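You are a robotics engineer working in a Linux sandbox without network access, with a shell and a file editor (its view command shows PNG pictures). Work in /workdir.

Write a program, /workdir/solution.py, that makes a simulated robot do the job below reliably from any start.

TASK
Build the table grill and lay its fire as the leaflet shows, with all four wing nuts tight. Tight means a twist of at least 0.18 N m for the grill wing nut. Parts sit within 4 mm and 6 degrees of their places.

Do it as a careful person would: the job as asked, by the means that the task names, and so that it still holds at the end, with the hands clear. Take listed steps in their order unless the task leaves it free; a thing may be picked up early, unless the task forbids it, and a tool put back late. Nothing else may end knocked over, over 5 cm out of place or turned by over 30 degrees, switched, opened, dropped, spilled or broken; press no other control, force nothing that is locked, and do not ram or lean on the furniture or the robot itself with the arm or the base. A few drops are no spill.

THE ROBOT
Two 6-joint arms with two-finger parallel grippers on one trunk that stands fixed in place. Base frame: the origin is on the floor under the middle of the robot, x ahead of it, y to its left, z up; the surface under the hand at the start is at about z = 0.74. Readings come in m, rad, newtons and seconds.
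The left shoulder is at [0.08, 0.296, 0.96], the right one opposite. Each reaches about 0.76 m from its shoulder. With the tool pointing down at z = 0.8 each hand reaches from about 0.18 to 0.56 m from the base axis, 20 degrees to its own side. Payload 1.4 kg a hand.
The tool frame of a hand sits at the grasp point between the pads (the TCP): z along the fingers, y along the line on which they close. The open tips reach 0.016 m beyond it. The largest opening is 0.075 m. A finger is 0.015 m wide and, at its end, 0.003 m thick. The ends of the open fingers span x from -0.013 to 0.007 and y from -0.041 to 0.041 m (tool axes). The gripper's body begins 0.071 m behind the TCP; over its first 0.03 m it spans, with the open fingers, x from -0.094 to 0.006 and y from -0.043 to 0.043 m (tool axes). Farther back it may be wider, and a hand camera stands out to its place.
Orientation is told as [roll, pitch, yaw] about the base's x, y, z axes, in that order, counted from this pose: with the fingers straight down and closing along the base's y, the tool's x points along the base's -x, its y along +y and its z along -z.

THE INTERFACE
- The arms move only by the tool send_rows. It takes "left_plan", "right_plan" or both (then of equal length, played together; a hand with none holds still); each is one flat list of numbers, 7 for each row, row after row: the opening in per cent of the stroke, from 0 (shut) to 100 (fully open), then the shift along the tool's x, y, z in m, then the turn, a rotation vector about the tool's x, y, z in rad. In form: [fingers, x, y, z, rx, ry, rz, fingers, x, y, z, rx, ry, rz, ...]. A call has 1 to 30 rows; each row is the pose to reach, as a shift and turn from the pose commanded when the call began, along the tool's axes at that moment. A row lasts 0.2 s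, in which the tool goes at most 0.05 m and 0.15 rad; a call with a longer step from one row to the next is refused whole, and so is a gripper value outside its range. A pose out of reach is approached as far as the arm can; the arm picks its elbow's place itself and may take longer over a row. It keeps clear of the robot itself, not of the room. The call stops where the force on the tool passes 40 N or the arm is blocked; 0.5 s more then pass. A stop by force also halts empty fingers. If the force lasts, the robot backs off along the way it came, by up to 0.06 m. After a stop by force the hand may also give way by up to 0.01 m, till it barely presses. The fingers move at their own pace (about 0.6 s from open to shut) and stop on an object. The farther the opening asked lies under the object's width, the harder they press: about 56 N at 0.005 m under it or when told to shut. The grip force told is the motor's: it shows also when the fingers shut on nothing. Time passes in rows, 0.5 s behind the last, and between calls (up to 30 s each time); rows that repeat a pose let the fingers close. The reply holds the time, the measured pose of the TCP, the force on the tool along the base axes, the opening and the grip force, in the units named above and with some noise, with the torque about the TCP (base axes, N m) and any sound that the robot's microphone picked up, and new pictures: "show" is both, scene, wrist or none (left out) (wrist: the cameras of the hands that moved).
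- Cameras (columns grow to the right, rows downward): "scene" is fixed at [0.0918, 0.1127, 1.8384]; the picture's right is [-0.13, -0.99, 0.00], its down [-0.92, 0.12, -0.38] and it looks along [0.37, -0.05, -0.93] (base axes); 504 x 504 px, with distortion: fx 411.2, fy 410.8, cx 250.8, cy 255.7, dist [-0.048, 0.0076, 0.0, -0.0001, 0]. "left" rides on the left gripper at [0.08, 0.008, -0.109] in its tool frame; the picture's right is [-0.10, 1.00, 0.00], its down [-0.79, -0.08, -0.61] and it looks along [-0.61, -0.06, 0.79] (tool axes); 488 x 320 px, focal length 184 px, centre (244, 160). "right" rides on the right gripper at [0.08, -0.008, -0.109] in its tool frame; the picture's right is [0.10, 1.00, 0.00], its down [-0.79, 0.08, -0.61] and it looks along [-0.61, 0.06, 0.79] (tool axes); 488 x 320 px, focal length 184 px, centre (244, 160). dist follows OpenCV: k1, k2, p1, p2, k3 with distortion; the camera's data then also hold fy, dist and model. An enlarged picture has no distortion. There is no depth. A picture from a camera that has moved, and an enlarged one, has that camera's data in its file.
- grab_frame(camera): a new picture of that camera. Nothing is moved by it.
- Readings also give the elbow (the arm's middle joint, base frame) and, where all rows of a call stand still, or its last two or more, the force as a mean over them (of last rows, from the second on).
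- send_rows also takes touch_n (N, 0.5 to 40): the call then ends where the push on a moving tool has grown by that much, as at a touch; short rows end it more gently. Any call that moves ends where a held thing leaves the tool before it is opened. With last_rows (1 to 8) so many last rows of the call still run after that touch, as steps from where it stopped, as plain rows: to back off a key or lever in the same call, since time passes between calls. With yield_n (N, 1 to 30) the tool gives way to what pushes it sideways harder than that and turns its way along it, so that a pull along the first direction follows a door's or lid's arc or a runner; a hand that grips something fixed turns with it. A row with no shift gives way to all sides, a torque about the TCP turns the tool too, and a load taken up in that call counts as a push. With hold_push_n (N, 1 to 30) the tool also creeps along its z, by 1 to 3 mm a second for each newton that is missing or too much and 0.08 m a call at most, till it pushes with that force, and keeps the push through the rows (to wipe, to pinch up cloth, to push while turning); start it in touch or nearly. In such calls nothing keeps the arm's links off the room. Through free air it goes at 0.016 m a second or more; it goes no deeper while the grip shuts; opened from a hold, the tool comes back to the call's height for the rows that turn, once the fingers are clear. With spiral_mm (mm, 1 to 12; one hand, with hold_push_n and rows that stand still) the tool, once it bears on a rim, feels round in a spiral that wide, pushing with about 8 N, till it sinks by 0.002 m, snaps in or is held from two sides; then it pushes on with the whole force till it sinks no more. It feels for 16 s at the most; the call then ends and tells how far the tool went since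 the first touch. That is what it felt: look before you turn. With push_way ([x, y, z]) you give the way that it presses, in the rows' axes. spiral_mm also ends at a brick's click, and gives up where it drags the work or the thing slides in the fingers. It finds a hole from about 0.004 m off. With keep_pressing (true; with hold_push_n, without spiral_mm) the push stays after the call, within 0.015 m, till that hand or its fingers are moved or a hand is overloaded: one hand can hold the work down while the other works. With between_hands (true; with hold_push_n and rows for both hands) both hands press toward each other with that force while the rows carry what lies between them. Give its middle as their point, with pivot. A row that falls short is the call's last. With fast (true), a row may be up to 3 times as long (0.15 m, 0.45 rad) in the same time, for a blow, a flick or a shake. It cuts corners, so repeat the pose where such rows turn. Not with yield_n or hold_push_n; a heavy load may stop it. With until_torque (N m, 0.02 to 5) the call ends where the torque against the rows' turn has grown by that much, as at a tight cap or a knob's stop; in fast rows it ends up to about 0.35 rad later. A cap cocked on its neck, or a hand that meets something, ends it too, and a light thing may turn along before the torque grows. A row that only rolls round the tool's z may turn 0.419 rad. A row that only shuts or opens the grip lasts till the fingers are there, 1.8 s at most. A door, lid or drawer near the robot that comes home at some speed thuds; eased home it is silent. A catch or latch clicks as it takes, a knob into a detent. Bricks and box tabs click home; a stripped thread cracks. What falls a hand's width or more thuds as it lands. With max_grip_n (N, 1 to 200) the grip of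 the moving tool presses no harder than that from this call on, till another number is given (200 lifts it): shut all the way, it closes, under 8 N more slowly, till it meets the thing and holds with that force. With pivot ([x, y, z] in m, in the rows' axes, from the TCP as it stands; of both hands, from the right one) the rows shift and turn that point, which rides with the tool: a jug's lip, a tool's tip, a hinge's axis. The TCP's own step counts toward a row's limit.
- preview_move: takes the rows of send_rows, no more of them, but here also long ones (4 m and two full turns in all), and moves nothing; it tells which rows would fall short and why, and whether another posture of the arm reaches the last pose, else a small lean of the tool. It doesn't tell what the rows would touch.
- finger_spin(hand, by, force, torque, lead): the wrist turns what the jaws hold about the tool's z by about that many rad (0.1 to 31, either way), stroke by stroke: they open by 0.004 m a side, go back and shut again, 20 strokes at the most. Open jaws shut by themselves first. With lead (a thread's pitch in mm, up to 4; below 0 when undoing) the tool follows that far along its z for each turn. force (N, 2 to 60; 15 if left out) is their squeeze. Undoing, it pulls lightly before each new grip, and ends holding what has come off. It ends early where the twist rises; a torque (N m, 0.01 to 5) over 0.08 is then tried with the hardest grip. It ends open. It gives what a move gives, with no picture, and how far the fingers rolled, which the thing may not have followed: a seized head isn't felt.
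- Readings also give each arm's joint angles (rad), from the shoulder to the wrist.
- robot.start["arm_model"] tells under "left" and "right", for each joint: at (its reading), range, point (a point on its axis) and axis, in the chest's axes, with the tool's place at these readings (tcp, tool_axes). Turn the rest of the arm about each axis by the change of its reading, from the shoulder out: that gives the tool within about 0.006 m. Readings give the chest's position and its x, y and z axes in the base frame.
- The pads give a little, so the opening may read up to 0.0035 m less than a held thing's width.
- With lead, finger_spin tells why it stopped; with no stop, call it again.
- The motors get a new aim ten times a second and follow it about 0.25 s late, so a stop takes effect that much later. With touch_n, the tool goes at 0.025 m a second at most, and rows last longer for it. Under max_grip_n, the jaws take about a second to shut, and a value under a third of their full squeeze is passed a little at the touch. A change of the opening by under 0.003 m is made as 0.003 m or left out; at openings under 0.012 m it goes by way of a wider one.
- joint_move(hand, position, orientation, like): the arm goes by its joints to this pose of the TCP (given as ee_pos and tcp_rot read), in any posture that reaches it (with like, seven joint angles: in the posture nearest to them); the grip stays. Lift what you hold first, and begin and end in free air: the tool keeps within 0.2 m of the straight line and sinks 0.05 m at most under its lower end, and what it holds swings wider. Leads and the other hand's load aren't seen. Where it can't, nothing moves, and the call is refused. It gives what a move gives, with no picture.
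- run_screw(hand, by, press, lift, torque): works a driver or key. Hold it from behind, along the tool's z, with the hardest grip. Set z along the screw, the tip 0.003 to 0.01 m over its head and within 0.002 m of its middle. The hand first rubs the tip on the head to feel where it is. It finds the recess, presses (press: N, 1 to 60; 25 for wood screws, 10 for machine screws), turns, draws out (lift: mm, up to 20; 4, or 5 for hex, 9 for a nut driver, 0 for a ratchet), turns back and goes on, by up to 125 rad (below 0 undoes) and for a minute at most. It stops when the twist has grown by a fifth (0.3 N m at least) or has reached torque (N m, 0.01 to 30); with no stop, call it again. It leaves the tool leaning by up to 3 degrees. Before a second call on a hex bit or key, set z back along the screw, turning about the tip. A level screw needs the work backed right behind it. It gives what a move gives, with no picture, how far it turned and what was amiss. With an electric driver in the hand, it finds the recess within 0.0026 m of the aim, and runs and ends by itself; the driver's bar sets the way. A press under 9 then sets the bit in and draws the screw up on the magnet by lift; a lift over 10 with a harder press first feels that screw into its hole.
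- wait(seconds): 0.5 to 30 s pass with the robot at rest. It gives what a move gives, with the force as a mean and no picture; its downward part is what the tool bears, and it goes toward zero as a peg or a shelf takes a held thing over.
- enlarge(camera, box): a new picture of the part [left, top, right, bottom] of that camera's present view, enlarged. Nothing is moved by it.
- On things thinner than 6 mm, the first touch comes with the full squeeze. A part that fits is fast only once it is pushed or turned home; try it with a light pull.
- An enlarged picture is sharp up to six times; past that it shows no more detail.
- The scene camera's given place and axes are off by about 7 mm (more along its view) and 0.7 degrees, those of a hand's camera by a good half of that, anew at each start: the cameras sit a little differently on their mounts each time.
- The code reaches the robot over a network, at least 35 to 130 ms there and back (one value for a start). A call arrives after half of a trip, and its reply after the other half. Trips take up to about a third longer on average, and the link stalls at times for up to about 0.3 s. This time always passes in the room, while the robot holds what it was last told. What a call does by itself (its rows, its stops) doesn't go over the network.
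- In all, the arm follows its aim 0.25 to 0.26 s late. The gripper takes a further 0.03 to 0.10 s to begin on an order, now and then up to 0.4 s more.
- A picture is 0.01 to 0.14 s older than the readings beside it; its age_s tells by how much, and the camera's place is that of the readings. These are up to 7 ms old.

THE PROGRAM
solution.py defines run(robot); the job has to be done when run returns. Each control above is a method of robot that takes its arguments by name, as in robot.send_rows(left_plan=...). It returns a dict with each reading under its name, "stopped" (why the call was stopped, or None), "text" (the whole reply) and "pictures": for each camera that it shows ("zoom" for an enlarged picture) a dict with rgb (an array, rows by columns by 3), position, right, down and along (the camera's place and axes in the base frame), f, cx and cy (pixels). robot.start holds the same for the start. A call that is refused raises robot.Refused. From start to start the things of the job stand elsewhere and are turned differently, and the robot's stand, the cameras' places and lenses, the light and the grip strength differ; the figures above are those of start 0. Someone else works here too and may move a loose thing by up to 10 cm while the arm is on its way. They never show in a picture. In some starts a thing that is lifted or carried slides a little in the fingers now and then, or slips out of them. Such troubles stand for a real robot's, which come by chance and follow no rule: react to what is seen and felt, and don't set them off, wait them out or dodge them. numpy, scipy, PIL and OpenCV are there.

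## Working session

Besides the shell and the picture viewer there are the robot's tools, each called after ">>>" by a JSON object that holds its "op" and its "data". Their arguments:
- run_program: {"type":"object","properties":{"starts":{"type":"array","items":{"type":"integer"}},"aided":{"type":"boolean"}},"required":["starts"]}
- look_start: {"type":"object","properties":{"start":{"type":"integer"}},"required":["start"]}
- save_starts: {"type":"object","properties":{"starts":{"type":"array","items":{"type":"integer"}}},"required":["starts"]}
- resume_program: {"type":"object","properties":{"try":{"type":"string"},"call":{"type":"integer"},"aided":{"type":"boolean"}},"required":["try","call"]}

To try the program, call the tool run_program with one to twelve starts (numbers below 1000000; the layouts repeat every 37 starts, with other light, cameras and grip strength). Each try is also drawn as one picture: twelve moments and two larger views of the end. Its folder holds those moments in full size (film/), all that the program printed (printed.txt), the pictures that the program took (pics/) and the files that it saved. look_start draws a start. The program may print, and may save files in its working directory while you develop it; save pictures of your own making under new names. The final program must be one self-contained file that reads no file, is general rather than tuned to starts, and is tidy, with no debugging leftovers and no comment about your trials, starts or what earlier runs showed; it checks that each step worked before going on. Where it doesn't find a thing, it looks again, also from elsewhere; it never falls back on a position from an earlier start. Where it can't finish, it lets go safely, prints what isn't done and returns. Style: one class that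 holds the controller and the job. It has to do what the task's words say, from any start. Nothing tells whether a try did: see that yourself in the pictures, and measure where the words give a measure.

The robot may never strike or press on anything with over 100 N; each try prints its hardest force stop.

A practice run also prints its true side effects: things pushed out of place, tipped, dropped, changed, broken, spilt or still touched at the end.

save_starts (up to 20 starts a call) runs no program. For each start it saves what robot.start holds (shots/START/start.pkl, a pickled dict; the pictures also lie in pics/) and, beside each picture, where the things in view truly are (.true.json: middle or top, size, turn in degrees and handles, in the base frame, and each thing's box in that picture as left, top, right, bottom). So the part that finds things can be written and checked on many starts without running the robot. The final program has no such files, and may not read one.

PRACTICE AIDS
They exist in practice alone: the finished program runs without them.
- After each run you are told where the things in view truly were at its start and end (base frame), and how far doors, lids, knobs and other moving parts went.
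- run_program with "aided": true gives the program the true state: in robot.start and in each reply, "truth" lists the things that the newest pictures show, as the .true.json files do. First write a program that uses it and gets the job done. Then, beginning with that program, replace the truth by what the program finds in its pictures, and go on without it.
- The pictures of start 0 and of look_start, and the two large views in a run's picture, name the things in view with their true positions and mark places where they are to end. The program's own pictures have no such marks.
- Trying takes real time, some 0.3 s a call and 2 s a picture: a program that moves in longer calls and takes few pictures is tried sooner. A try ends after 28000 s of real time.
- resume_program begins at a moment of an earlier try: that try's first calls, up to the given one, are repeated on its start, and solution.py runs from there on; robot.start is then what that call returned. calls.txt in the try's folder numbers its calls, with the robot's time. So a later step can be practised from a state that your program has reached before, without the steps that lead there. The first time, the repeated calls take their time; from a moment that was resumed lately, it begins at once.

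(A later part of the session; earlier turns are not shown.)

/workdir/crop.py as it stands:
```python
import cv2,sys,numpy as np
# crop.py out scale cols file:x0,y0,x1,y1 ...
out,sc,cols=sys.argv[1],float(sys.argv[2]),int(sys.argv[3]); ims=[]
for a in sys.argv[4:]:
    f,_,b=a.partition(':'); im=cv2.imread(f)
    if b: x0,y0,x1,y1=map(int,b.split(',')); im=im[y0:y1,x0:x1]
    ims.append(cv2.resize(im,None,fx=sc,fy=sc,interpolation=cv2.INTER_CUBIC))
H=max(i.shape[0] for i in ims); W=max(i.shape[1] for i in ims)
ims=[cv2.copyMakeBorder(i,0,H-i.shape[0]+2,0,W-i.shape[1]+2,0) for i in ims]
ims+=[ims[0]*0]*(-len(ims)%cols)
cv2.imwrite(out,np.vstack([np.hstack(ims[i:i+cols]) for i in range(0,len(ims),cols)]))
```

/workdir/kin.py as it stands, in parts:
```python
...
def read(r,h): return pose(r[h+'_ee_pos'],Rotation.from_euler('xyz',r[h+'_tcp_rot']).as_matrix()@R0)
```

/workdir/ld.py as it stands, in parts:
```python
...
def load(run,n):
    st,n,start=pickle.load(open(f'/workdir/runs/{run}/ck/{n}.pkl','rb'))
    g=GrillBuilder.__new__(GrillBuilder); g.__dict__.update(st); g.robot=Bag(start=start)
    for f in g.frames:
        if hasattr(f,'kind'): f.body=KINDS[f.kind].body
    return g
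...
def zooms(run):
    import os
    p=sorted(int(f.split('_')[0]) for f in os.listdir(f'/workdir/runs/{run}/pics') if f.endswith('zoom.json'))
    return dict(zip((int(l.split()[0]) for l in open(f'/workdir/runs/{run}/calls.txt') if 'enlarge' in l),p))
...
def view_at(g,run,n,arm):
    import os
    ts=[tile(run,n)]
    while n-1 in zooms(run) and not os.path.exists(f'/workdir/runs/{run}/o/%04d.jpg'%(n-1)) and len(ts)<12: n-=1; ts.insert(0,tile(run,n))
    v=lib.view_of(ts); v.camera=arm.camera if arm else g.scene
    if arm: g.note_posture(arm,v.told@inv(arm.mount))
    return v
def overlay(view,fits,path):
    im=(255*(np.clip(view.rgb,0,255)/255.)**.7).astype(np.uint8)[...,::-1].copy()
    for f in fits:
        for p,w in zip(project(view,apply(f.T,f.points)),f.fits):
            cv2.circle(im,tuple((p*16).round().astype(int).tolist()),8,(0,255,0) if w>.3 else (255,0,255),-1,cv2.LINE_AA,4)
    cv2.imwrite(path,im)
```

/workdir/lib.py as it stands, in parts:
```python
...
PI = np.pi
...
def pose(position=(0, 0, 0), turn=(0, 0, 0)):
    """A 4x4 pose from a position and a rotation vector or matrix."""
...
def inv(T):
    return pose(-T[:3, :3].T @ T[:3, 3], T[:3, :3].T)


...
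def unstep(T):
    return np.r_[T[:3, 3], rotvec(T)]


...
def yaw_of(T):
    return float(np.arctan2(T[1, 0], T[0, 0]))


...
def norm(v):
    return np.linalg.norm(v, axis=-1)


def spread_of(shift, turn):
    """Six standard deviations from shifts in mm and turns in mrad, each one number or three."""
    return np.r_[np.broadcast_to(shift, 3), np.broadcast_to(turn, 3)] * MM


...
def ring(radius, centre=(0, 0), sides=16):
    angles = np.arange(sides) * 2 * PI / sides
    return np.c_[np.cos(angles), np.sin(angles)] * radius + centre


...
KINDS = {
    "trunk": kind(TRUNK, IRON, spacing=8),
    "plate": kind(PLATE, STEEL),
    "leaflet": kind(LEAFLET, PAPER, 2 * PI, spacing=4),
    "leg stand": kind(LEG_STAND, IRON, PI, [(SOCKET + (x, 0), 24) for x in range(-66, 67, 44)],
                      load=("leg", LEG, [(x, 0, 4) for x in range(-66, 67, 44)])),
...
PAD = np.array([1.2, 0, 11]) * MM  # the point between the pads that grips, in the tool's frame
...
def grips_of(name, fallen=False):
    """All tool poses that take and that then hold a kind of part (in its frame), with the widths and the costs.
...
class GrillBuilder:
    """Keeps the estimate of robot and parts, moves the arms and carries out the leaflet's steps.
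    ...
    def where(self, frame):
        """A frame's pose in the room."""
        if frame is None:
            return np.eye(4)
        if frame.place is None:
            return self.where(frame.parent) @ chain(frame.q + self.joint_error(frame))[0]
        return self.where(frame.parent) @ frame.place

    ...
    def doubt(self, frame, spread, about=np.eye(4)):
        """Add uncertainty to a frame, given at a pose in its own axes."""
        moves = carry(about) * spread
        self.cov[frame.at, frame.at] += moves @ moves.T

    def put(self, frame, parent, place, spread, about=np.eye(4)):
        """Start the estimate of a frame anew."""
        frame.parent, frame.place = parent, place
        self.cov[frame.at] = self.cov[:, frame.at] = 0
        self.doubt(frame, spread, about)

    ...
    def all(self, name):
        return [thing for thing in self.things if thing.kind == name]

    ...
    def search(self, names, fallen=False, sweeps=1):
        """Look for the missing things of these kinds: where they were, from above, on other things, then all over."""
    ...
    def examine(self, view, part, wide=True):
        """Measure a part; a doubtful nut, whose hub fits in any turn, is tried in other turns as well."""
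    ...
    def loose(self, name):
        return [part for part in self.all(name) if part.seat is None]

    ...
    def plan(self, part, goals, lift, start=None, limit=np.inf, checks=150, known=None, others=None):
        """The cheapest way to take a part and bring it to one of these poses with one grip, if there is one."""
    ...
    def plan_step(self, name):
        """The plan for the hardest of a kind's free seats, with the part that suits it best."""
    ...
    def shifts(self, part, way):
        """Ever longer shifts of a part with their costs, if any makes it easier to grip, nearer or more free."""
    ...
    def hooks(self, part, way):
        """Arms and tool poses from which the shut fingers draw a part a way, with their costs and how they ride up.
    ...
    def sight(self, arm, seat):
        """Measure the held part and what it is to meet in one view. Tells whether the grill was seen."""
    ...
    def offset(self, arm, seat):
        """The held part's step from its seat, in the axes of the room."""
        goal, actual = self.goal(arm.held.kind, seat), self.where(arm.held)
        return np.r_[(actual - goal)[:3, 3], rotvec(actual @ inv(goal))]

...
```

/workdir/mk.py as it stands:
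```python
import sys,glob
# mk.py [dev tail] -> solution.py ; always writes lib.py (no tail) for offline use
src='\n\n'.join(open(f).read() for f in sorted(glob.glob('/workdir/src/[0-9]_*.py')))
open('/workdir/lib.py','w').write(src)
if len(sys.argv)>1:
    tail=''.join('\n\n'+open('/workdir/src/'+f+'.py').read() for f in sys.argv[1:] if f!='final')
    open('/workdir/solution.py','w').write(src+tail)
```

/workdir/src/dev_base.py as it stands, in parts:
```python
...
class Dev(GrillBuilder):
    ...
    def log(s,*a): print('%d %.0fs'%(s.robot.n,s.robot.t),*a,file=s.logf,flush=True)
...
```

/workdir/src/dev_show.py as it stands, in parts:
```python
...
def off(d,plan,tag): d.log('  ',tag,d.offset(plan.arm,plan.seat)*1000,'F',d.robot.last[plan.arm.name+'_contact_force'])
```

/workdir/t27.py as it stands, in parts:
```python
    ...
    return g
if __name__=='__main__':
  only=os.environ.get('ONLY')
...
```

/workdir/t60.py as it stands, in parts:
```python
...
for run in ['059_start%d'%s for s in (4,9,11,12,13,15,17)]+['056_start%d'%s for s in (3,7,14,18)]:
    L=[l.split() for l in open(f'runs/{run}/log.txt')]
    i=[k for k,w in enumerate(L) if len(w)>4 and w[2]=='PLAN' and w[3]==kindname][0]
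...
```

View /tmp/a.png

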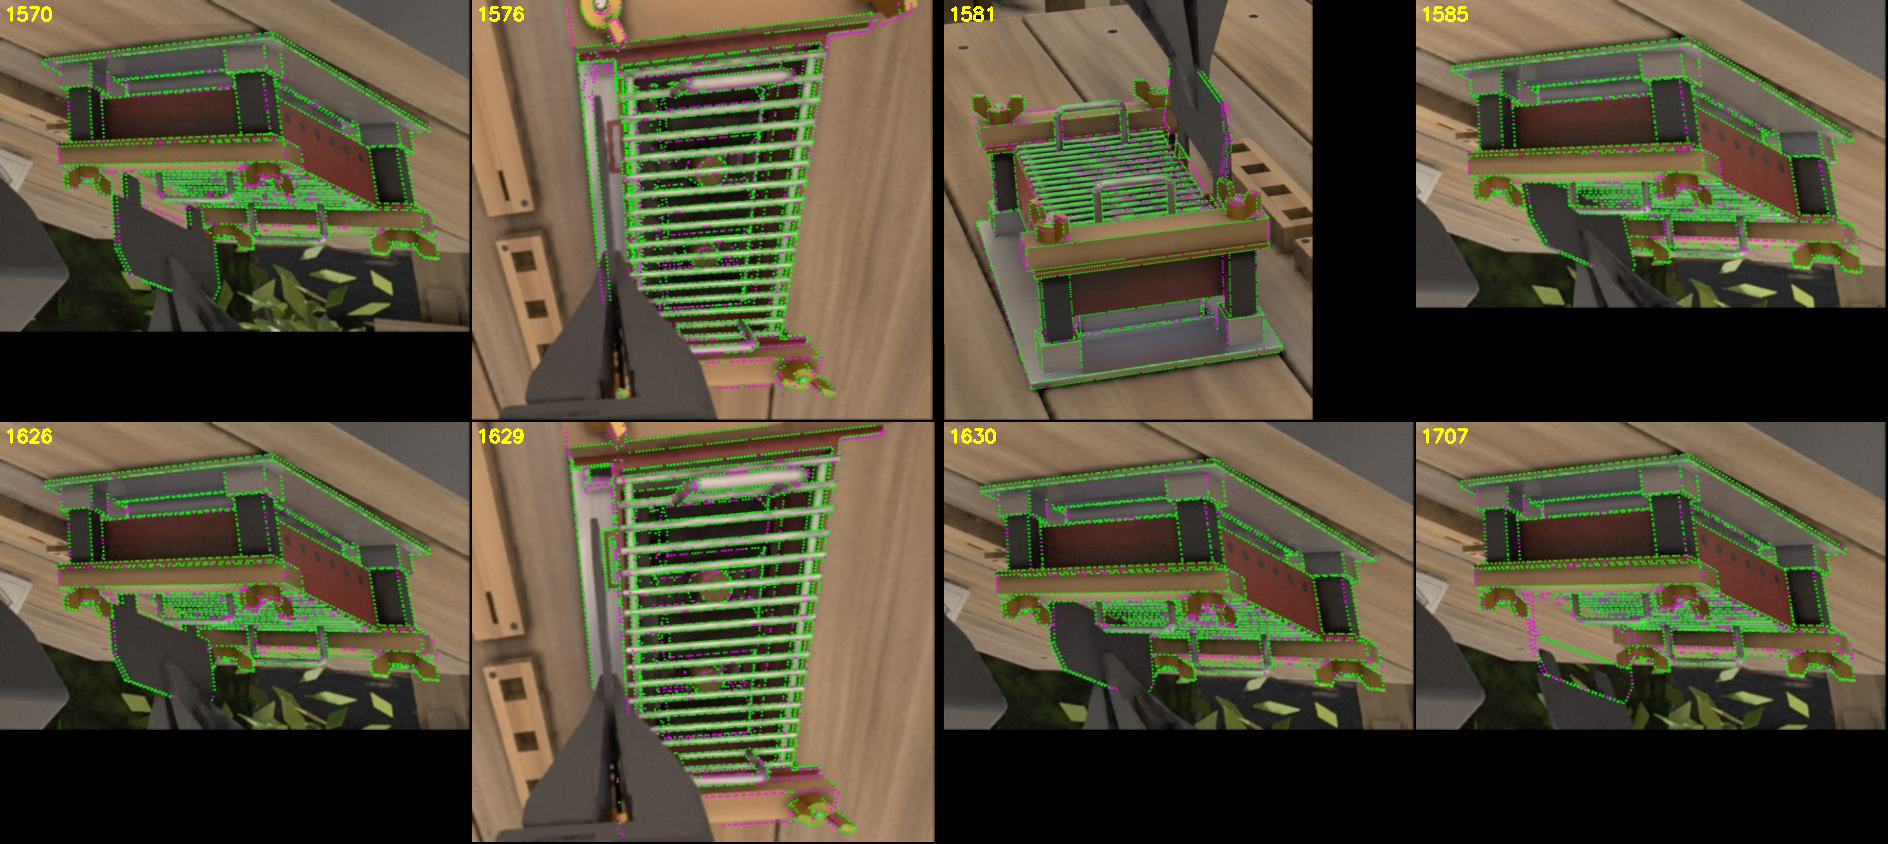

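```bash
cd /workdir && awk '$1>=1631 && $1<=1669' runs/061_start38/log.txt | grep -E "see shield 15" | cut -c1-150 | sed -E 's/  */ /g' | head -12; cat > t66.py <<'EOF'
import re,glob
for f in sorted(glob.glob('runs/05[6-9]*/log.txt')+glob.glob('runs/06*/log.txt')):
    L=open(f).read().split('\n'); on=False
    for l in L:
        if 'PLAN shield' in l:
            on=True; S=f.split('/')[1]+' '+' '.join(re.search(r'(left|right) cost (\S+).*pad \[(.*?)\] tilt (\S+).*lean (\S+) from \[(.*)\]',l).groups()); S=re.sub(' +',' ',S)+' |'
        elif on and 'forced' in l:
            m=re.search(r'z (\S+) off.* w (\S+) (\S+)',l); S+=' %.0f/%s/%.0f'%(float(m[1])-800,m[2],float(m[3]))
        elif on and ('held' in l or 'TROUBLE' in l):
            on=False
            if ' 0.00 ' not in S: print(S,re.sub(' +',' ',l)[10:70])
EOF
python3 t66.py; awk '$1>=2458 && $1<=2465' runs/061_start45/calls.log | cut -c1-200
```

```text
1635 1651s see shield 15 0.38 174 [ 8.9 -0. -16.5 2.2 -205.3 0.4] m2.2
1635 1651s see shield 15 0.68 195 [-2.3 0. 0.7 0.3 24.9 -1. ] m0.3
1637 1651s see shield 15 0.31 166 [ 3.3 0.4 -1.6 0.6 5.2 -1.9] m1.7
1637 1651s see shield 15 0.46 89 [ 0.5 1.3 -3.1 -68.9 -45.7 137.9] m2.9
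1641 1651s see shield 15 0.22 257 [ -2.6 -0.4 -0.4 0.6 -29.3 0.1] m1.3
1641 1651s see shield 15 0.35 239 [ -0.4 -1.2 -2.4 42.7 -136.1 27.1] m2.1
1645 1658s see shield 15 0.63 135 [ -2.9 -0.5 1.7 -7.4 -89.3 5.7] m0.6
1647 1658s see shield 15 0.31 173 [-1.1 0.4 0.1 2.2 23.3 1.8] m0.4
1647 1658s see shield 15 0.48 146 [ -1. -1.4 -0.1 4.2 -59.8 13.8] m0.9
1651 1658s see shield 15 0.21 267 [ 7.9 5.3 2. 68.3 -118.3 0.8] m2.5
1651 1658s see shield 15 0.43 114 [-3.8 -0.3 -2. 95.1 11.2 42.9] m1.9
1656 1664s see shield 15 0.49 127 [ 9.5 0.2 -10.2 -0.4 -160.1 0.3] m1.5
059_start17 left 10.4 0. 0. 75. -22 0.27 634.3 100.7 | 25/7.9/10 26/7.9/10 26/7.7/9 28/6.5/43 28/6.2/41 28/6.0/41 28/6.0/40 28/6.0/40 28/6.0/40 29/6.0/40 29/6.0/40 30/6.7/20 30/6.7/18 31/6.7/18 31/6.7/18 32/6.7/18 32/6.7/17 33/6.7/17 39/6.2/16 39/4.6/60 40/4.3/60 40/4.3/60 41/4.3/60 42/4.3/60 43/4.3/60 44/4.3/60 45/4.3/60 45/4.3/60 46/4.1/60 46/4.1/60 48/4.1/59  held [ 0.7 -0.7 -0.3 -23.7 -5.1 10. ] w3.6
060_start27 right 9.9 0. 0. 75. -30 -0.09 582.3 -111.7 | 36/2.9/17 40/2.9/18 46/2.9/17 59/2.3/54  held [ 1.6 0.1 -1.6 1.5 17.1 1.2] w2.3
061_start45 right 20.9 12. 0. 75. 45 0.27 630.6 -52.4 | 30/5.8/17 33/5.8/17 33/5.8/15 36/5.7/16 39/5.8/16 40/5.7/16 41/5.7/16 43/6.1/18 43/2.5/50 65/2.2/52  held [ 1. 0.2 -0.3 -7. 44. 2. ] w2.2
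061_start45 right 24.1 0. 0. 75. 53 0.27 631.4 -52.8 |  TROUBLE shield RuntimeError('the shield is not where it was
061_start54 left 12.3 0. 0. 75. -22 0.27 634.2 96.6 | 29/6.8/40 30/6.2/38 29/6.0/37 29/6.0/37 30/6.0/37 30/6.0/38 30/6.4/19 31/6.4/19 31/6.4/19 31/6.4/19 33/6.4/18 32/6.4/18 33/6.2/17 40/6.4/16  TROUBLE shield RuntimeError('the shield slipped out of the 
2458 2346.8 send_rows {'right_plan': 1, 'max_grip_n': 200} None [-10.7, -3.8, 1.1] [-0.19, 0.01, 0.82] 0.0042 50.4 ["right joints allow a turn about the tool's z of: [0.873, -1.047]", 'stops so far: 1
2459 2347.9 send_rows {'right_plan': 3} None [-6.3, -1.8, -3.7] [0.01, -0.16, 0.04] 0.0025 50.5 ["right joints allow a turn about the tool's z of: [0.698, -0.873]", 'stops so far: 1, the hardest at 40
2460 2349.3 send_rows {'right_plan': 4} None [-2.2, -0.1, -2.7] [0.01, -0.03, 0.03] 0.0022 51.5 ["right joints allow a turn about the tool's z of: [0.698, -0.873]", 'stops so far: 1, the hardest at 40
2461 2350.5 send_rows {'right_plan': 3} None [-7.4, -1.4, -2.7] [-0.02, -0.1, 0.0] 0.0022 50.8 ["right joints allow a turn about the tool's z of: [0.524, -0.873]", 'stops so far: 1, the hardest at 40 
2464 2352.6 send_rows {'right_plan': 11} stopped in row 5 (right hand): the held thing left the tool; the commanded pose is now the measured one [1.1, 1.9, 0.3] [0.01, 0.04, -0.04] 0.0 39.4 ["right jo
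2465 2353.3 joint_move {'hand': 'right'} None [-2.5, -0.8, -1.5] [-0.01, -0.04, 0.0] 0.0 39.1 ['stops so far: 1, the hardest at 40 N']
```

```bash
cd /workdir && sed -n '/^def align/,$p' src/3_vision.py; grep -n "^def " src/3_vision.py src/1_geometry.py | cut -d: -f3- | tr '\n' ' '; cat src/dev_x12.py src/dev_x13.py
```

```text
def align(view, items, start, spread, screens=(), gap=4.0):
    """Move a frame (given in the camera's) till the edges of the items in it match the picture.

    Items are (body, pose in the frame); spread (6 x 6) maps unit normal numbers to likely steps of the frame.
    """
    T, moved = start, np.zeros(6)
    for widths in (None, (2.5, 2, 1.5, 1.5, 1.2, 1.2), (1.2, 1, 0.8, 0.8, 0.8)):
        points, tangent = [], []
        for i, (body, place) in enumerate(items):
            others = [(b, T @ p, -0.00015) for j, (b, p) in enumerate(items) if j != i]
            index = visible_edges(view, body, T @ place, [*others, *screens], gap)
            points.append(apply(place, body.points[index]))
            tangent.append(body.tangent[index] @ place[:3, :3].T)
        points, tangent = np.vstack(points), np.vstack(tangent)
        if len(points) < 12:
            return Bag(T=start, score=0.0, points=points[:0], fits=points[:0, 0], moved=moved * 0)
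        if widths is None:
            moved = coarse_step(view, points, tangent, T, spread)
        else:
            strength, slope = edge_profiles(view, points, tangent, T, 7)
            (offset, merit), slope = peaks_of(strength), slope @ spread
            moved, fits, information = refine((offset + (slope @ moved)[:, None], merit), slope, moved, widths)
        T = start @ step(spread @ moved)
    return Bag(T=T, score=float(fits.mean()), points=points, fits=fits, moved=moved, information=information)


# ---------------------------------------------------------------- finding things on the table

WORK_AREA = np.array([(0.13, -0.62), (0.84, 0.74)])
SWEEP = np.array([(0.6, -0.1), (0.6, -0.36), (0.42, -0.36), (0.25, -0.36), (0.25, -0.1), (0.42, -0.1),
                  (0.42, 0.18), (0.25, 0.18), (0.25, 0.46), (0.42, 0.46), (0.6, 0.46), (0.6, 0.18)])
LEVELS = np.arange(0.008, 0.09, 0.016)  # at which a part that has fallen on other things is looked for
LODGED = spread_of((4, 4, 6), 150)
LOOKALIKES = {"bowl": [flat(0, 0, 0, PI)], "leg stand": [flat(x, 0, 0) for x in (0.044, -0.044)],
              "leaflet": [flat(0, y, 0) for y in (0.045, -0.045, 0.09, -0.09)]}


def tint_of(rgb):
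    level = np.log(np.maximum(rgb, 0) + 4)
    return np.stack([level[..., 0] - level[..., 1], level[..., 1] - level[..., 2], level[..., 1]], -1)


def layer(view, eye, picture, z, area, cell):
    """The picture as it falls on a level plane, with rows along x and columns along y."""
    lens = np.array([[view.f, 0, view.centre[0]], [0, view.f, view.centre[1]], [0, 0, 1]])
    plane = np.array([[0, cell, area[0, 0]], [cell, 0, area[0, 1]], [0, 0, z], [0, 0, 1]])
    size = ((area[1] - area[0]) / cell).astype(int)[::-1]
    return cv2.warpPerspective(picture, lens @ inv(eye)[:3] @ plane, size.tolist(),
                               flags=cv2.INTER_LINEAR | cv2.WARP_INVERSE_MAP, borderValue=(np.nan,) * 3)


def table_tint(view, eye, mask):
    """The usual tint of the wood that a view shows beside the masked pixels."""
    rgb = np.where(mask[..., None], np.nan, view.rgb)
    tints = tint_of(layer(view, eye, rgb, TABLE, np.array([(0.22, -0.5), (0.7, 0.6)]), 0.004))
    tints = tints[(tints[..., :2].min(2) > 0.05) & (tints[..., 0] < 0.6)]
    return np.median(tints, 0) if len(tints) else np.zeros(3)


def likeness(tints, colour):
    """How well tints, less that of the table, agree with a colour (0 to 1)."""
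    return np.nan_to_num(np.exp(-0.5 * (((tints - colour[0]) / colour[1]) ** 2).sum(-1))).astype(np.float32)


def edge_field(tints):
    """Edges as complex numbers: the angle is twice that of the edge, the size up to 1."""
    tints = tints * np.float32((2, 2, 1))
    slope = cv2.Sobel(tints, -1, 0, 1, scale=0.125) + 1j * cv2.Sobel(tints, -1, 1, 0, scale=0.125)
    slope = np.nan_to_num(slope)
    square, power = -(slope ** 2).sum(2), (abs(slope) ** 2).sum(2)
    real, imaginary, power = [cv2.GaussianBlur(m, (0, 0), 0.6) for m in (square.real, square.imag, power)]
    return ((real + 1j * imaginary) / (power + 0.06 ** 2)).astype(np.complex64)


def outline(view, points):
    return cv2.convexHull(project(view, points).clip(-1e4, 1e4).astype(np.int32))


def covered(view, screens):
    """The pixels that the screens cover, or that are blank."""
    mask = np.uint8(view.rgb.max(2) < 1)
    for body, place, _ in screens:
        for corners in body.solids:
            seen = apply(place, corners)
            front, back = seen[seen[:, 2] > 0.02], seen[seen[:, 2] <= 0.02, None]
            cuts = front + (back - front) * (front[:, 2:] - 0.02) / (front - back)[..., 2:]
            if len(front):
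                cv2.fillConvexPoly(mask, outline(view, np.r_[front, cuts.reshape(-1, 3)]), 1)
    return cv2.dilate(mask, np.ones((5, 5))) > 0


def likely_spots(view, eye, name, rest, area, mask, wood, count):
    """Poses at which a kind of thing, lying in its rest pose on the table, agrees best with the view."""
    body = KINDS[name].looks
    radius = norm(apply(rest, body.box)[:, :2]).max()
    cell = max(0.002, radius / 45)
    above = Bag(f=1000.0, centre=np.zeros(2) + 500, size=np.zeros(2) + 1000)
    index = visible_edges(above, body, pose((0, 0, 1), (PI, 0, 0)) @ rest, gap=2)
    index = index[abs(body.tangent[index] @ rest[2, :3]) < 0.3]
    index = np.random.default_rng(0).permutation(index)[:70]
    edges, tangent = apply(rest, body.points[index]), body.tangent[index] @ rest[:3, :3].T
    inner = apply(rest, body.inner[:24])
    bounds = area + np.array([[-1], [1]]) * (radius + 2 * cell)
    pixels = cell * view.f / norm(eye[:3, 3] - (*area.mean(0), TABLE))
    tints = tint_of(cv2.GaussianBlur(view.rgb, (0, 0), 0.35 * pixels)) - wood
    tints[mask] = np.nan
    levels = [(points[:, 2] / (2 * cell)).round().astype(int) for points in (edges, inner)]
    fields = {k: edge_field(layer(view, eye, tints, TABLE + 2 * cell * k, bounds, cell)) for k in set(levels[0])}
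    alike = likeness(tints, KINDS[name].colour)
    colours = {k: np.nan_to_num(layer(view, eye, alike, TABLE + 2 * cell * k, bounds, cell)) for k in set(levels[1])}
    rows, columns = ((area[1] - area[0]) / cell).astype(int)

    def window(picture, point):
        i, j = ((point[:2] + area[0] - bounds[0]) / cell).round().astype(int)
        return picture[i:i + rows, j:j + columns]

    period = KINDS[name].period if rest[2, 2] > 0.99 else 2 * PI
    yaws = np.linspace(-period / 2, period / 2, int(period * radius / (1.8 * cell)) + 1, endpoint=False)
    best, best_yaw = np.full((rows, columns), -1, np.float32), np.zeros((rows, columns), np.float32)
    for yaw in yaws[abs(yaws) < 0.6] if name == "leaflet" else yaws:
        turn = flat(0, 0, 0, yaw)
        phases = np.exp(-2j * (np.arctan2(tangent[:, 1], tangent[:, 0]) + yaw)).astype(np.complex64)
        edge = sum(window(fields[k], p) * phase for k, p, phase in zip(levels[0], apply(turn, edges), phases)).real
        colour = sum(window(colours[k], p) for k, p in zip(levels[1], apply(turn, inner)))
        score = edge / len(edges) * (0.25 + colour / len(inner))
        best_yaw[score > best] = yaw
        best = np.maximum(best, score)
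    spots, near = [], int(max(0.008, radius / 6) / cell)
    for _ in range(count):
        i, j = np.unravel_index(best.argmax(), best.shape)
        if best[i, j] > 0.08:
            spots.append(flat(*(area[0] + cell * np.array((i, j))), TABLE, best_yaw[i, j]) @ rest)
        best[max(i - near, 0):i + near + 1, max(j - near, 0):j + near + 1] = -1
    return spots


def contrast(view, name, T, mask, wood):
    """How much more the colour of a kind shows on its outline at T (camera frame) than round it."""
    this = KINDS[name]
    corners = outline(view, apply(T, np.vstack(this.looks.solids)))[:, 0].astype(float)
    rim = np.vstack([corners + (np.roll(corners, 1, 0) - corners) * share for share in (0.25, 0.5, 0.75)])
    outward = rim - corners.mean(0)
    rim += outward / (norm(outward)[:, None] + 1e-9) * (2 + 0.005 * view.f / T[2, 3])
    shares = []
    for pixels in (project(view, apply(T, this.looks.inner)), rim):
        u, v = pixels[((pixels >= 0) & (pixels < view.size - 1)).all(1)].round().astype(int).T
        alike = likeness(tint_of(view.rgb[v, u]) - wood, this.colour)[~mask[v, u]]
        shares.append(alike.sum() / max(len(alike), 0.7 * len(pixels)))
    return shares[0] - 0.7 * shares[1]


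def exposure(view, name, T, screens):
    """Whether the view shows enough of a kind of thing at T (camera frame) to know it by (0 to 1)."""
    points = apply(T, KINDS[name].looks.inner)
    pixels = project(view, points)
    share = np.mean(((pixels > 0) & (pixels < view.size)).all(1) & unscreened(points, screens))
    return min(share / (0.45 if name == "leaflet" else 0.7), 1)


def recognise(view, eye, name, screens, area=WORK_AREA, rest=np.eye(4), count=6, level=0):
    """Merits and poses of the places where the view may show a kind of thing; screens are the known things.

    With a level over the table it is looked for on top of these, where it may lie askew.
    """
    mask, found = covered(view, screens), []
    wood = table_tint(view, eye, mask)
    if level:
        mask = covered(view, [screen for screen in screens if (eye @ screen[1])[2, 3] > TABLE + 0.1])
    spots = likely_spots(view, eye, name, raised(rest, level), area, mask, wood, count)
    if name in LOOKALIKES and rest[2, 2] > 0.99:
        spots = [spot @ other for spot in spots[:3] for other in (np.eye(4), *LOOKALIKES[name])]
    spread = spread_of((4, 10 if name == "leaflet" else 4, 1.5), (5, 5, 50 if name == "plate" else 100))
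    spread = carry(inv(rest)) @ np.diag(LODGED if level else spread)
    for spot in spots:
        fit = Bag(T=inv(eye) @ spot)
        for _ in range(2 if level else 1):
            fit = align(view, [(KINDS[name].looks, np.eye(4))], fit.T, spread, screens)
        found.append((fit.score * (0.5 + contrast(view, name, fit.T, mask, wood)), eye @ fit.T))
    return sorted(found, key=lambda pair: -pair[0])
def view_of(tiles): def told_pose(picture): def halved(view): def project(view, points): def unscreened(points, screens): def visible_edges(view, body, T, screens=(), gap=4.0): def edge_profiles(view, points, tangent, T, reach): def peaks_of(strength): def refine(peaks, slope, guess, widths): def coarse_step(view, points, tangent, T, spread): def align(view, items, start, spread, screens=(), gap=4.0): def tint_of(rgb): def layer(view, eye, picture, z, area, cell): def table_tint(view, eye, mask): def likeness(tints, colour): def edge_field(tints): def outline(view, points): def covered(view, screens): def likely_spots(view, eye, name, rest, area, mask, wood, count): def contrast(view, name, T, mask, wood): def exposure(view, name, T, screens): def recognise(view, eye, name, screens, area=WORK_AREA, rest=np.eye(4), count=6, level=0): def pose(position=(0, 0, 0), turn=(0, 0, 0)): def flat(x, y, z, yaw=0.0): def inv(T): def apply(T, points): def rotvec(T): def step(v): def unstep(T): def carry(T): def raised(T, height): def yaw_of(T): def wrap(angle, period=2 * PI): def norm(v): def spread_of(shift, turn): def prism(outline, low, high, axis=2): def block(x, y, z): def ring(radius, centre=(0, 0), sides=16): def mirrored(solids, *axes): def walls(half_x, half_y, thick, z, centre=(0, 0)): def depth_in(planes, points): def shape(solids, holes=(), spacing=1.5): def clearance(body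, points, far=0.03): def hidden(body, eye, points, margin=-0.00015): def body(d):
    d.prepare(); d.nt=0
    for k in range(7):
        try:
            if not d.make_room(): break
        except RuntimeError as e:
            d.log('TROUBLE',repr(e)[:150]); d.recover()
    for name in ('bowl','handle','nut','grate','log'):
        d.drags=0
        for k in range(7):
            try:
                hard=[p for p in d.loose(name) if not (q:=d.plan(p,[d.where(p)],0)) or q.cost>8+2*d.drags]
                drag=next(filter(None,map(d.plan_drag,hard)),None)
                if not drag:
                    if hard: d.log('NO DRAG',name,[p.place[:2,3]*1000 for p in hard])
                    break
                d.drags+=1; d.drag(drag); d.tried=[]
            except RuntimeError as e:
                d.log('TROUBLE',repr(e)[:150]); d.recover()
    d.finish()
def run(robot): dev_run(robot,body,1500)
def body(d):
    rng=np.random.default_rng(int(d.robot.start['left_ee_pos'][0]*1e4)); out=[]; t0=time.time()
    for arm in d.arms:
        d.travel(arm,tool_pose((0.36,0.2*arm.side,0.95)))
        q0=arm.aim; back=inv(chain(q0)[0]); n=0
        for k in range(40000):
            if n>=450 or time.time()-t0>700: break
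            T=pose((0.33,rng.uniform(-.2,.45)*arm.side,rng.uniform(.745,.86)))@pointing(rng.uniform(-PI,PI),rng.uniform(0,1)**1.5*.9,rng.uniform(-PI,PI))
            Ts=np.array([pose((-.02*i,0,0))@T for i in range(12)]); qs=joints_for(inv(arm.foot)@Ts)
            ok=leeway(qs)>.02; m=len(ok) if ok.all() else int(np.argmin(ok))
            if m<8: continue
            path=[*np.linspace(q0,qs[0],15)[1:],*qs[1:m]]
            rows=[(100,*unstep(back@chain(q)[0])) for q in path]
            if k%2: rows=[(0,*r[1:]) for r in rows]
            try: txt=d.robot.r.preview_move(**{arm.name+'_plan':np.ravel(rows).tolist()})['text']
            except d.robot.Refused as e: txt='REFUSED '+str(e)
            out.append((arm.side,arm.foot,np.array(path),rows[0][0],txt)); n+=1
    pickle.dump(out,open('prev.pkl','wb'))
def run(robot): dev_run(robot,body,900)
```

```bash
cd /workdir && cat > t67.py <<'EOF'
# replay of the shield's views through sight()
from ld import *
import re
def replay(run,sight=None,stop=99999):
    L=open(f'runs/{run}/log.txt').read().split('\n'); i=[k for k,l in enumerate(L) if 'PLAN shield' in l][0]; n0=int(L[i].split()[0])
    g=load(run,n0); p=g.plan_step('shield'); arm=p.arm; part=p.part; assert arm.name in L[i]
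    arm.parked=False; arm.width=.0025
    for a in g.arms:
        if a is not arm: a.parked=True
    k=[k for k in range(i,len(L)) if ' held ' in L[k]][0]; nh=int(L[k].split()[0])
    for n in sorted({int(l.split()[0]) for l in L[i:k] if 'see shield stand' in l}):
        v=view_at(g,run,n,arm); arm.width=.023; g.measure(v,part.parent,least=.45,wide=True); g.examine(v,part)
    arm.width=.0025
    place=inv(p.hold); g.put(part,arm.tool,place,spread_of((1.2,.6,1),(40,60,25)),inv(place)@pose(PAD)); arm.held=part; arm.plan=p
    ns=sorted({int(l.split()[0]) for l in L[k+1:] if 'see shield %s '%part.name.split()[1] in l and int(l.split()[0])<stop}); lows={int(l.split()[0]):re.sub(' +',' ',l.split('->')[1]) for l in L[k:] if ' lower ' in l}
    z=zooms(run); groups=[]
    for n in ns:
        if groups and all(m in z for m in range(groups[-1][-1],n)): groups[-1].append(n)
        else: groups.append([n])
    for G in groups:
        if len(G)<2: continue
        def pic(camera,*a,**k):
            j=0 if camera is arm.camera else 2 if camera is g.scene else 1
            if j>=len(G): raise KeyError
            v=view_at(g,run,G[j],[arm,g.arms[arm.side>0],None][j]); v.j='osS'[j]; return v
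        g.picture_of=pic; S=[]
        def measure(view,frame,*a,**k):
            f=GrillBuilder.measure(g,view,frame,*a,**k)
            if frame is part: S.append('%s%.2f/%d/%.1f'%(view.j,f.score,len(f.points),norm(f.moved))); overlay(view,[f],'/tmp/r%d.png'%G['osS'.index(view.j)])
            return f
        g.measure=measure
        if G[-1] in lows: g.doubt(part,spread_of((.2,0,.2),.07*np.array([60,350,60])),inv(part.place)@pose(PAD))
        try: g.sight(arm,p.seat)
        except (KeyError,RuntimeError) as e: S.append(repr(e)[:20])
        if G[-1] in lows or os.environ.get('ALL'): print(G[0],' '.join(S),g.offset(arm,p.seat)*1000,'hold',unstep(pose(-PAD)@part.place@p.hold@pose(PAD))*1000,lows.get(G[-1],''))
import os
if __name__=='__main__':
    for r in sys.argv[1:]: print(r); replay(r,stop=int(os.environ.get('STOP',99999)))
EOF
ALL=1 STOP=1650 timeout 300 python3 t67.py 061_start38 | sed -E 's/  */ /g'
```

```text
061_start38
1557 o0.73/149/1.8 s0.68/153/0.9 [ 0.8 -1.8 39.2 3.7 15. -7.8] hold [ 0.6 0.2 -2.3 -4. 52.8 3.5] 
1561 o0.71/143/1.3 s0.71/153/0.3 [ 2.5 5.5 27.7 76.9 -28.5 4.5] hold [ 2.2 0.5 -4.6 17.7 -19.1 8.3] 
1568 o0.68/173/1.2 s0.68/153/0.3 [ 3.9 7.1 28.6 79.5 -32. 7.2] hold [ 2.1 0.4 -4.8 17.3 -18.2 7.2] 
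1576 o0.71/160/0.8 s0.71/116/0.6 [ 7.5 6.9 13.1 61.7 -34.5 6.4] hold [ 2. 0.4 -4.8 18.3 -14. 6.8] [ -3.5 1.1 13.6 22.6 137.7 5.9] F-0 
1584 o0.78/165/1.3 s0.73/77/0.8 [ 11. 9.7 -2.8 41.7 -166.2 11.6] hold [ 1.9 0.4 -4.7 18.7 -7.6 7.7] [ 6.2 0.9 -2.7 28.3 -149.3 0.2] F-2 
1590 o0.72/169/1.3 s0.66/157/0.2 [ 5.1 9.5 38.5 18.5 -22.6 8.4] hold [ 2. 0.4 -4.7 17.7 -8. 7.4] 
1595 o0.71/173/1.1 s0.70/151/0.2 [ 5. 9.5 25.2 21.3 -19.5 8.3] hold [ 2. 0.4 -4.7 17.5 -9.3 7.3] 
1601 o0.69/174/1.0 s0.68/153/0.3 [ 4.7 8.4 25.7 16.2 -17.2 8.8] hold [ 2. 0.4 -4.8 17.5 -10.4 7.2] 
1606 o0.64/177/1.2 s0.71/139/0.3 [ 6.3 8.5 21.4 21. -21.7 7.3] hold [ 2.1 0.4 -4.8 15.9 -12.4 7.6] [ 1.8 -0.9 21.6 -13.1 -7.5 -2.6] F4 
1610 o0.70/174/1.3 s0.71/151/0.2 [ 2.5 10.6 25.1 39.8 -11.1 6.6] hold [ 2.1 0.4 -4.8 15.4 -11.9 7.3] 
1617 o0.69/169/1.2 s0.68/153/0.2 [ 3. 10.4 25.3 38. -10.6 9.9] hold [ 2.1 0.4 -4.8 15.6 -12.1 7.3] 
1625 o0.75/171/1.4 s0.71/116/0.3 [ 7.9 8.9 13.1 10. -25.8 8.4] hold [ 2.1 0.4 -4.8 17.6 -10.7 7.9] [ 2.3 -1.8 14.2 7.1 -27.3 1. ] F2 
1629 o0.78/172/1.1 s0.70/79/0.7 [ 7.9 11.3 -1.3 20.2 -11.6 6.4] hold [ 2.1 0.4 -4.8 18. -19.7 7.8] [-3.4 -6.6 0.5 10.4 21.9 -7.1] F3 
1635 o0.73/170/1.4 s0.69/154/0.2 [ 12.5 17.8 37.9 12.5 -37.2 12. ] hold [ 2.1 0.4 -4.8 17.2 -17.7 7.6] 
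1645 o0.76/165/1.4 s0.68/155/0.2 [ 15. 19.8 38.9 21.7 -54. 16. ] hold [ 2.1 0.4 -4.8 17. -17.8 7.5] 
```

```bash
cd /workdir && awk '$1>=1553 && $1<=1585' runs/061_start38/log.txt | cut -c1-150 | sed -E 's/  */ /g; s/ [0-9]+s//' ; python3 crop.py /tmp/a.png 1.2 4 /tmp/r1568.png runs/061_start38/o/1568.jpg /tmp/r1645.png runs/061_start38/o/1645.jpg
```

```text
1553 see shield 15 0.70 141 [ -2.8 -0.2 9.2 -3.2 251.5 -2.7] m1.5
1553 held [-0. 0.2 0.5 16.6 40. 11.3] w2.5
1557 see shield 15 0.71 148 [ 0.6 0.1 14.8 0.4 148.2 -0.2] m1.6
1557 see plate 10 0.63 3252 [ 1. -0.4 1.1 -3.4 2.4 2.1] m1.9
1557 see bowl 11 0.66 400 [ 0.4 0. -0.2 -0.5 0.6 0.6] m1.1
1558 see plate 10 0.66 2167 [ 1.2 -0.5 -0.5 -0.5 -1.1 0.7] m0.8
1558 see shield 15 0.67 152 [ 0.6 1. 2.6 21.6 -3.8 3. ] m0.9
1561 see shield 15 0.56 99 [ 1.5 0.2 -4.3 -0.7 -89.5 -0.7] m0.7
1561 see plate 10 0.62 3304 [ 0.4 -0.1 0.5 -2.6 0.5 0.2] m1.5
1561 see bowl 11 0.59 316 [ 0.6 0.1 -0. -0.5 -0. 0.5] m1.5
1563 see plate 10 0.63 2155 [ 0.8 -0.2 -0.4 -0.7 -0.4 0.2] m0.7
1563 see shield 15 0.60 147 [-0.6 0.3 -0.3 3.7 -1.6 0.8] m0.6
1564 see nudge [-0.7 -0.9 -0.2] -> [-0.3 1.4 0.3] [-0.1 -3.5 0.5 1.8 10.9 -1. ]
1565 see nudge [-0.3 1.4 0.3] -> [0.7 1.1 0.1] [ 1.7 2.3 -1.5 -2.5 -3.7 -1.3]
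1566 see nudge [0.7 1.1 0.1] -> [0.1 0.6 0.2] [ 0.5 1.7 -1.8 3.1 -3.8 1. ]
1568 see shield 15 0.67 104 [ -1.1 0.4 -4.6 -1.1 -29.1 0.1] m1.3
1568 see plate 10 0.63 3375 [-0.2 0.9 -0.5 1.1 0.2 -0. ] m1.1
1568 see bowl 11 0.61 319 [ 0.6 0.1 -0. -0.5 0.1 0.6] m1.6
1570 see plate 10 0.64 2142 [ 0.7 -0.2 -0.3 -0.1 -0.3 0.3] m0.5
1570 see shield 15 0.59 149 [-0.1 -0.2 0.4 1. -2.3 0.3] m0.6
1571 see nudge [ 0. -0.6 1. ] -> [0.2 1.9 0.9] [ 1.6 -0. -2.5 3.7 8.6 -8. ]
1572 see nudge [0.2 1.9 0.9] -> [-0.2 -0.5 1.5] [-1.9 -1.8 2.8 -3.1 -7.6 6.4]
1573 see nudge [-0.2 -0.5 1.5] -> [0.5 2.6 0.8] [ 2.9 1.1 -1.6 2.1 8.8 -2.4]
1576 see shield 15 0.66 177 [ -5.2 5.9 12.1 115.7 -28.8 -0.6] m2.8
1576 see plate 10 0.62 3514 [ 0.6 0.5 -0. -0.2 1.5 0.4] m1.5
1576 see bowl 11 0.65 354 [ 0.4 0.2 -0.1 -0.2 0.3 0.8] m1.2
1577 see plate 10 0.66 2136 [ 0.6 -0.1 -0.3 0.2 0. 0.2] m0.4
1577 see shield 15 0.35 109 [-11.2 -0.3 0.4 -2.3 201.4 -6.5] m2.5
1577 see shield 15 0.48 107 [ 0.1 -0.3 -1.2 -17.8 -43. 12.4] m0.7
1581 see plate 10 0.62 3880 [ 0.5 0.7 -0.1 -0.8 -1. 1.2] m1.5
1581 see shield 15 0.39 166 [ 0.3 -0.1 -3.7 -1.3 -38.8 -0.5] m1.4
1581 see shield 15 0.42 171 [ -0.8 0.3 -2.8 -9.9 -19.8 -10.8] m0.9
1581 lower [ 0. 0. 11.] -> [ -3.5 1.1 13.6 22.6 137.7 5.9] F-0 
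1584 see shield 15 0.65 165 [-8.4 0.6 4.7 -5.7 1.6 3.3] m1.1
1584 see plate 10 0.59 3824 [-1. 0.2 1.1 -5.3 0.1 -5. ] m1.9
1584 see bowl 11 0.71 457 [ 0.4 0.1 -0. -0.3 0.4 0.7] m1.2
1585 see plate 10 0.66 2198 [-0.1 0. 0.1 -0.6 -0.4 -0.3] m0.4
1585 see shield 15 0.78 81 [ 0.2 -1.4 0.5 -26.7 -3.8 3.5] m0.5
1585 lower [-0. -0. -2.] -> [ 6.2 0.9 -2.7 28.3 -149.3 0.2] F-2 
1585 set_in failed RuntimeError('the shield does not go home')
```

View /tmp/a.png

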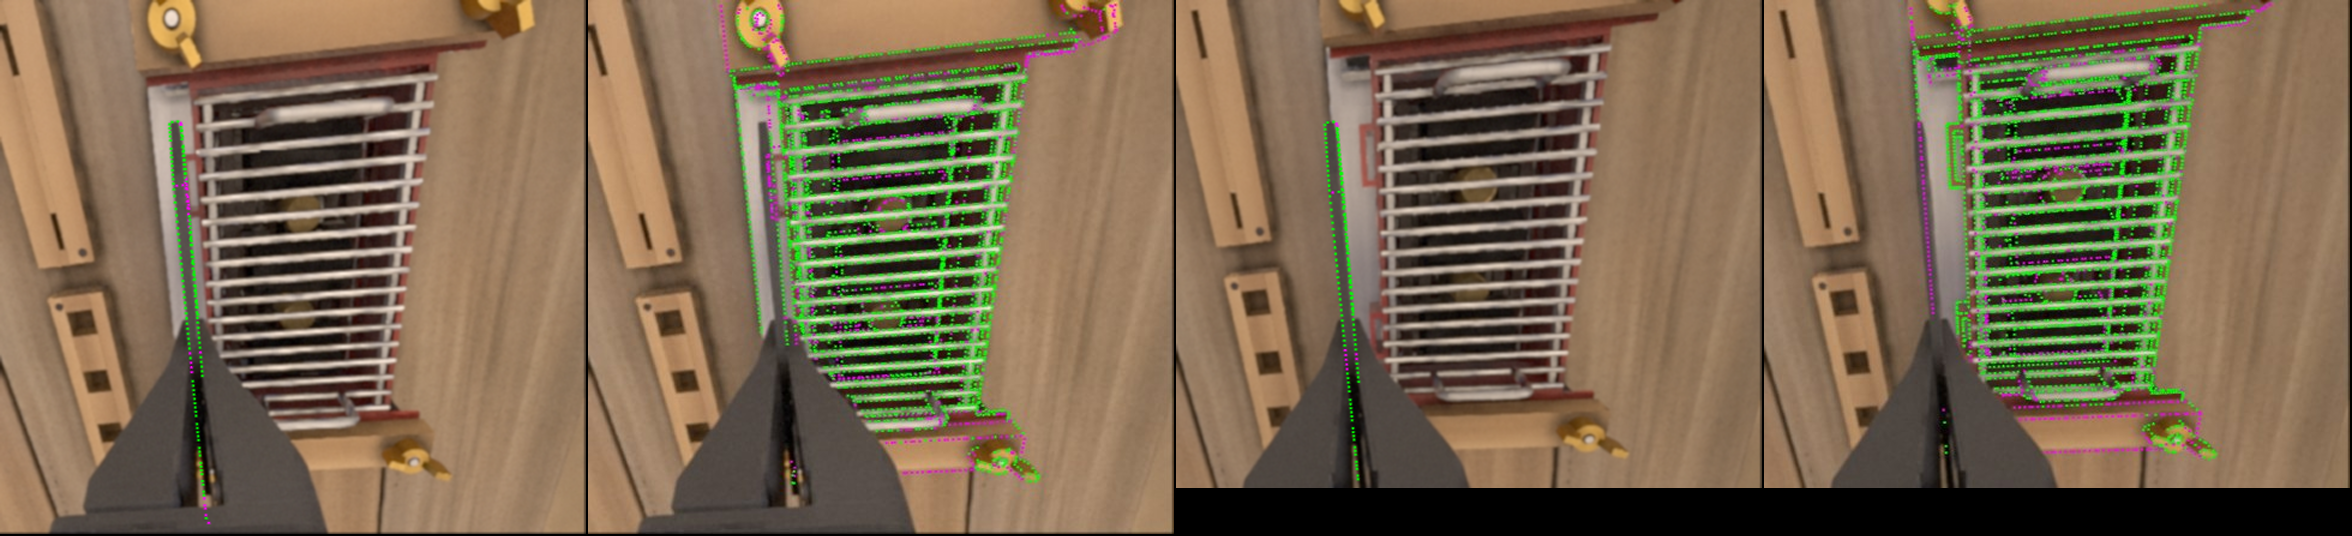

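```bash
cd /workdir && for r in $(ls -d runs/04* runs/05[0-7]* | awk -F_ '!s[$1]++'); do echo "${r#runs/} $(stat -c %w $r | cut -c12-19) $(stat -c %w $r/log.txt 2>/dev/null| cut -c12-19) $(stat -c %y $r/film.png | cut -c12-19) $(head -1 $r/log.txt | cut -d' ' -f1) $(tail -1 $r/log.txt | cut -d' ' -f1,6-9)"; done 2>&1 | head -20
cat > t68.py <<'EOF'
from ld import *
import time
g=load('061_start64',1533)
part=g.loose('lighter')[0]; print(g.where(part)[:3,3]*1000)
for zs in ([24],[27],[29]):
    KINDS['lighter'].grips=[(0,0,z,a,18,0) for z in zs for a in np.arange(12)*PI/12]; grips_of.cache_clear()
    for G in (g,load('060_start27',1695)):
        part=G.loose('lighter')[0]; known={}; p=G.plan(part,[G.where(part)],0,known=known); print(zs,p and (p.cost,p.opening),max(known.values()))
g=load('061_start43',817); part=g.loose('leg')[0]
for t in g.things:
    if t.kind in('leg','plate','leg stand','shield stand'): print(t.kind,g.where(t)[:3,3]*1000,g.where(t)[:3,2],'%.0f'%np.degrees(yaw_of(g.where(t))))
known={}; p=g.plan(part,[g.where(part)],0,known=known,checks=2000); print(p,len(known),max(known.values()))
for way in np.c_[ring(1.0), np.zeros(16)]:
    s=g.shifts(part,way); h=g.hooks(part,way) if s else []
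    print(way[:2],np.array([c for c,_ in s]),[round(x[0],1) for x in h[:2]])
EOF
timeout 300 python3 t68.py
```

```text
040_start0 21:07:21 21:07:22 00:00:00 2 60 real 47 cpu 1
041_start0 21:12:31 21:12:32 00:00:00 12 14 real 14 cpu 1
042_start0 21:13:29 21:13:31 00:00:00 14 44 real 51 cpu 2
043_start0 21:18:09 21:18:12 00:00:00 13 94 real 113 cpu 20
044_start10 21:25:06 21:25:09 00:00:00 13 639 real 541 cpu 70
head: cannot open 'runs/045_start8/log.txt' for reading: No such file or directory
tail: cannot open 'runs/045_start8/log.txt' for reading: No such file or directory
045_start8 21:44:53  00:00:00  
head: cannot open 'runs/046_start8/log.txt' for reading: No such file or directory
tail: cannot open 'runs/046_start8/log.txt' for reading: No such file or directory
046_start8 21:51:32  00:00:00  
head: cannot open 'runs/047_start8/log.txt' for reading: No such file or directory
tail: cannot open 'runs/047_start8/log.txt' for reading: No such file or directory
047_start8 21:52:08  00:00:00  
048_start8 21:52:39 21:52:40 00:00:00 539 584 real 57 cpu 2
049_start8 21:54:26 21:54:27 00:00:00 539 566 real 29 cpu 2
050_start8 21:56:17 21:56:19 00:00:00 539 552 real 15 cpu 2
051_start8 21:57:16 21:57:18 00:00:00 539 630 real 94 cpu 6
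052_start10 21:59:40 21:59:43 00:00:00 13 2316 real 2834 cpu 258
053_start16 23:13:01 23:13:03 00:00:00 13 161 real 134 cpu 23
[ 655.6 -107.9  740. ]
[24] None (np.float64(-0.0014157756296141362), np.float64(0.038000000000000006))
[24] None (np.float64(-0.0014590729166276233), np.float64(0.038000000000000006))
[27] None (np.float64(0.00041050865741211126), np.float64(0.038000000000000006))
[27] None (np.float64(0.0009209871042461966), np.float64(0.038000000000000006))
[29] (np.float64(7.712640499975034), np.float64(0.038000000000000006)) (np.float64(0.001830503169922327), np.float64(0.038000000000000006))
[29] (np.float64(7.3731456454938264), np.float64(0.038000000000000006)) (np.float64(0.002345214641106829), np.float64(0.038000000000000006))
plate [499.   74.9 740.1] [0. 0. 1.] -90
leg stand [625.3 167.  740. ] [0. 0. 1.] -90
leg [555.3 -24.8 745.9] [ 0. -0.  1.] -179
leg [553.3 175.4 745.9] [ 0. -0.  1.] 0
leg [444.8 -25.5 745.5] [ 0. -0.  1.] -179
shield stand [627.9  -4.2 740. ] [-0.  0.  1.] 90
leg [592.8 133.2 748. ] [ 0.1 -1.  -0. ] -144
None 24 (np.float64(-0.01669591688370715), np.float64(0.036000000000000004))
[1. 0.] [] []
[0.9 0.4] [] []
[0.7 0.7] [] []
[0.4 0.9] [] []
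[0. 1.] [] []
[-0.4  0.9] [ inf 11.4 11.2] [np.float64(1.3), np.float64(1.4)]
[-0.7  0.7] [ inf 11.3] [np.float64(1.9), np.float64(2.0)]
[-0.9  0.4] [] []
[-1.  0.] [] []
[-0.9 -0.4] [] []
[-0.7 -0.7] [] []
[-0.4 -0.9] [] []
[-0. -1.] [] []
[ 0.4 -0.9] [] []
[ 0.7 -0.7] [] []
[ 0.9 -0.4] [] []
```

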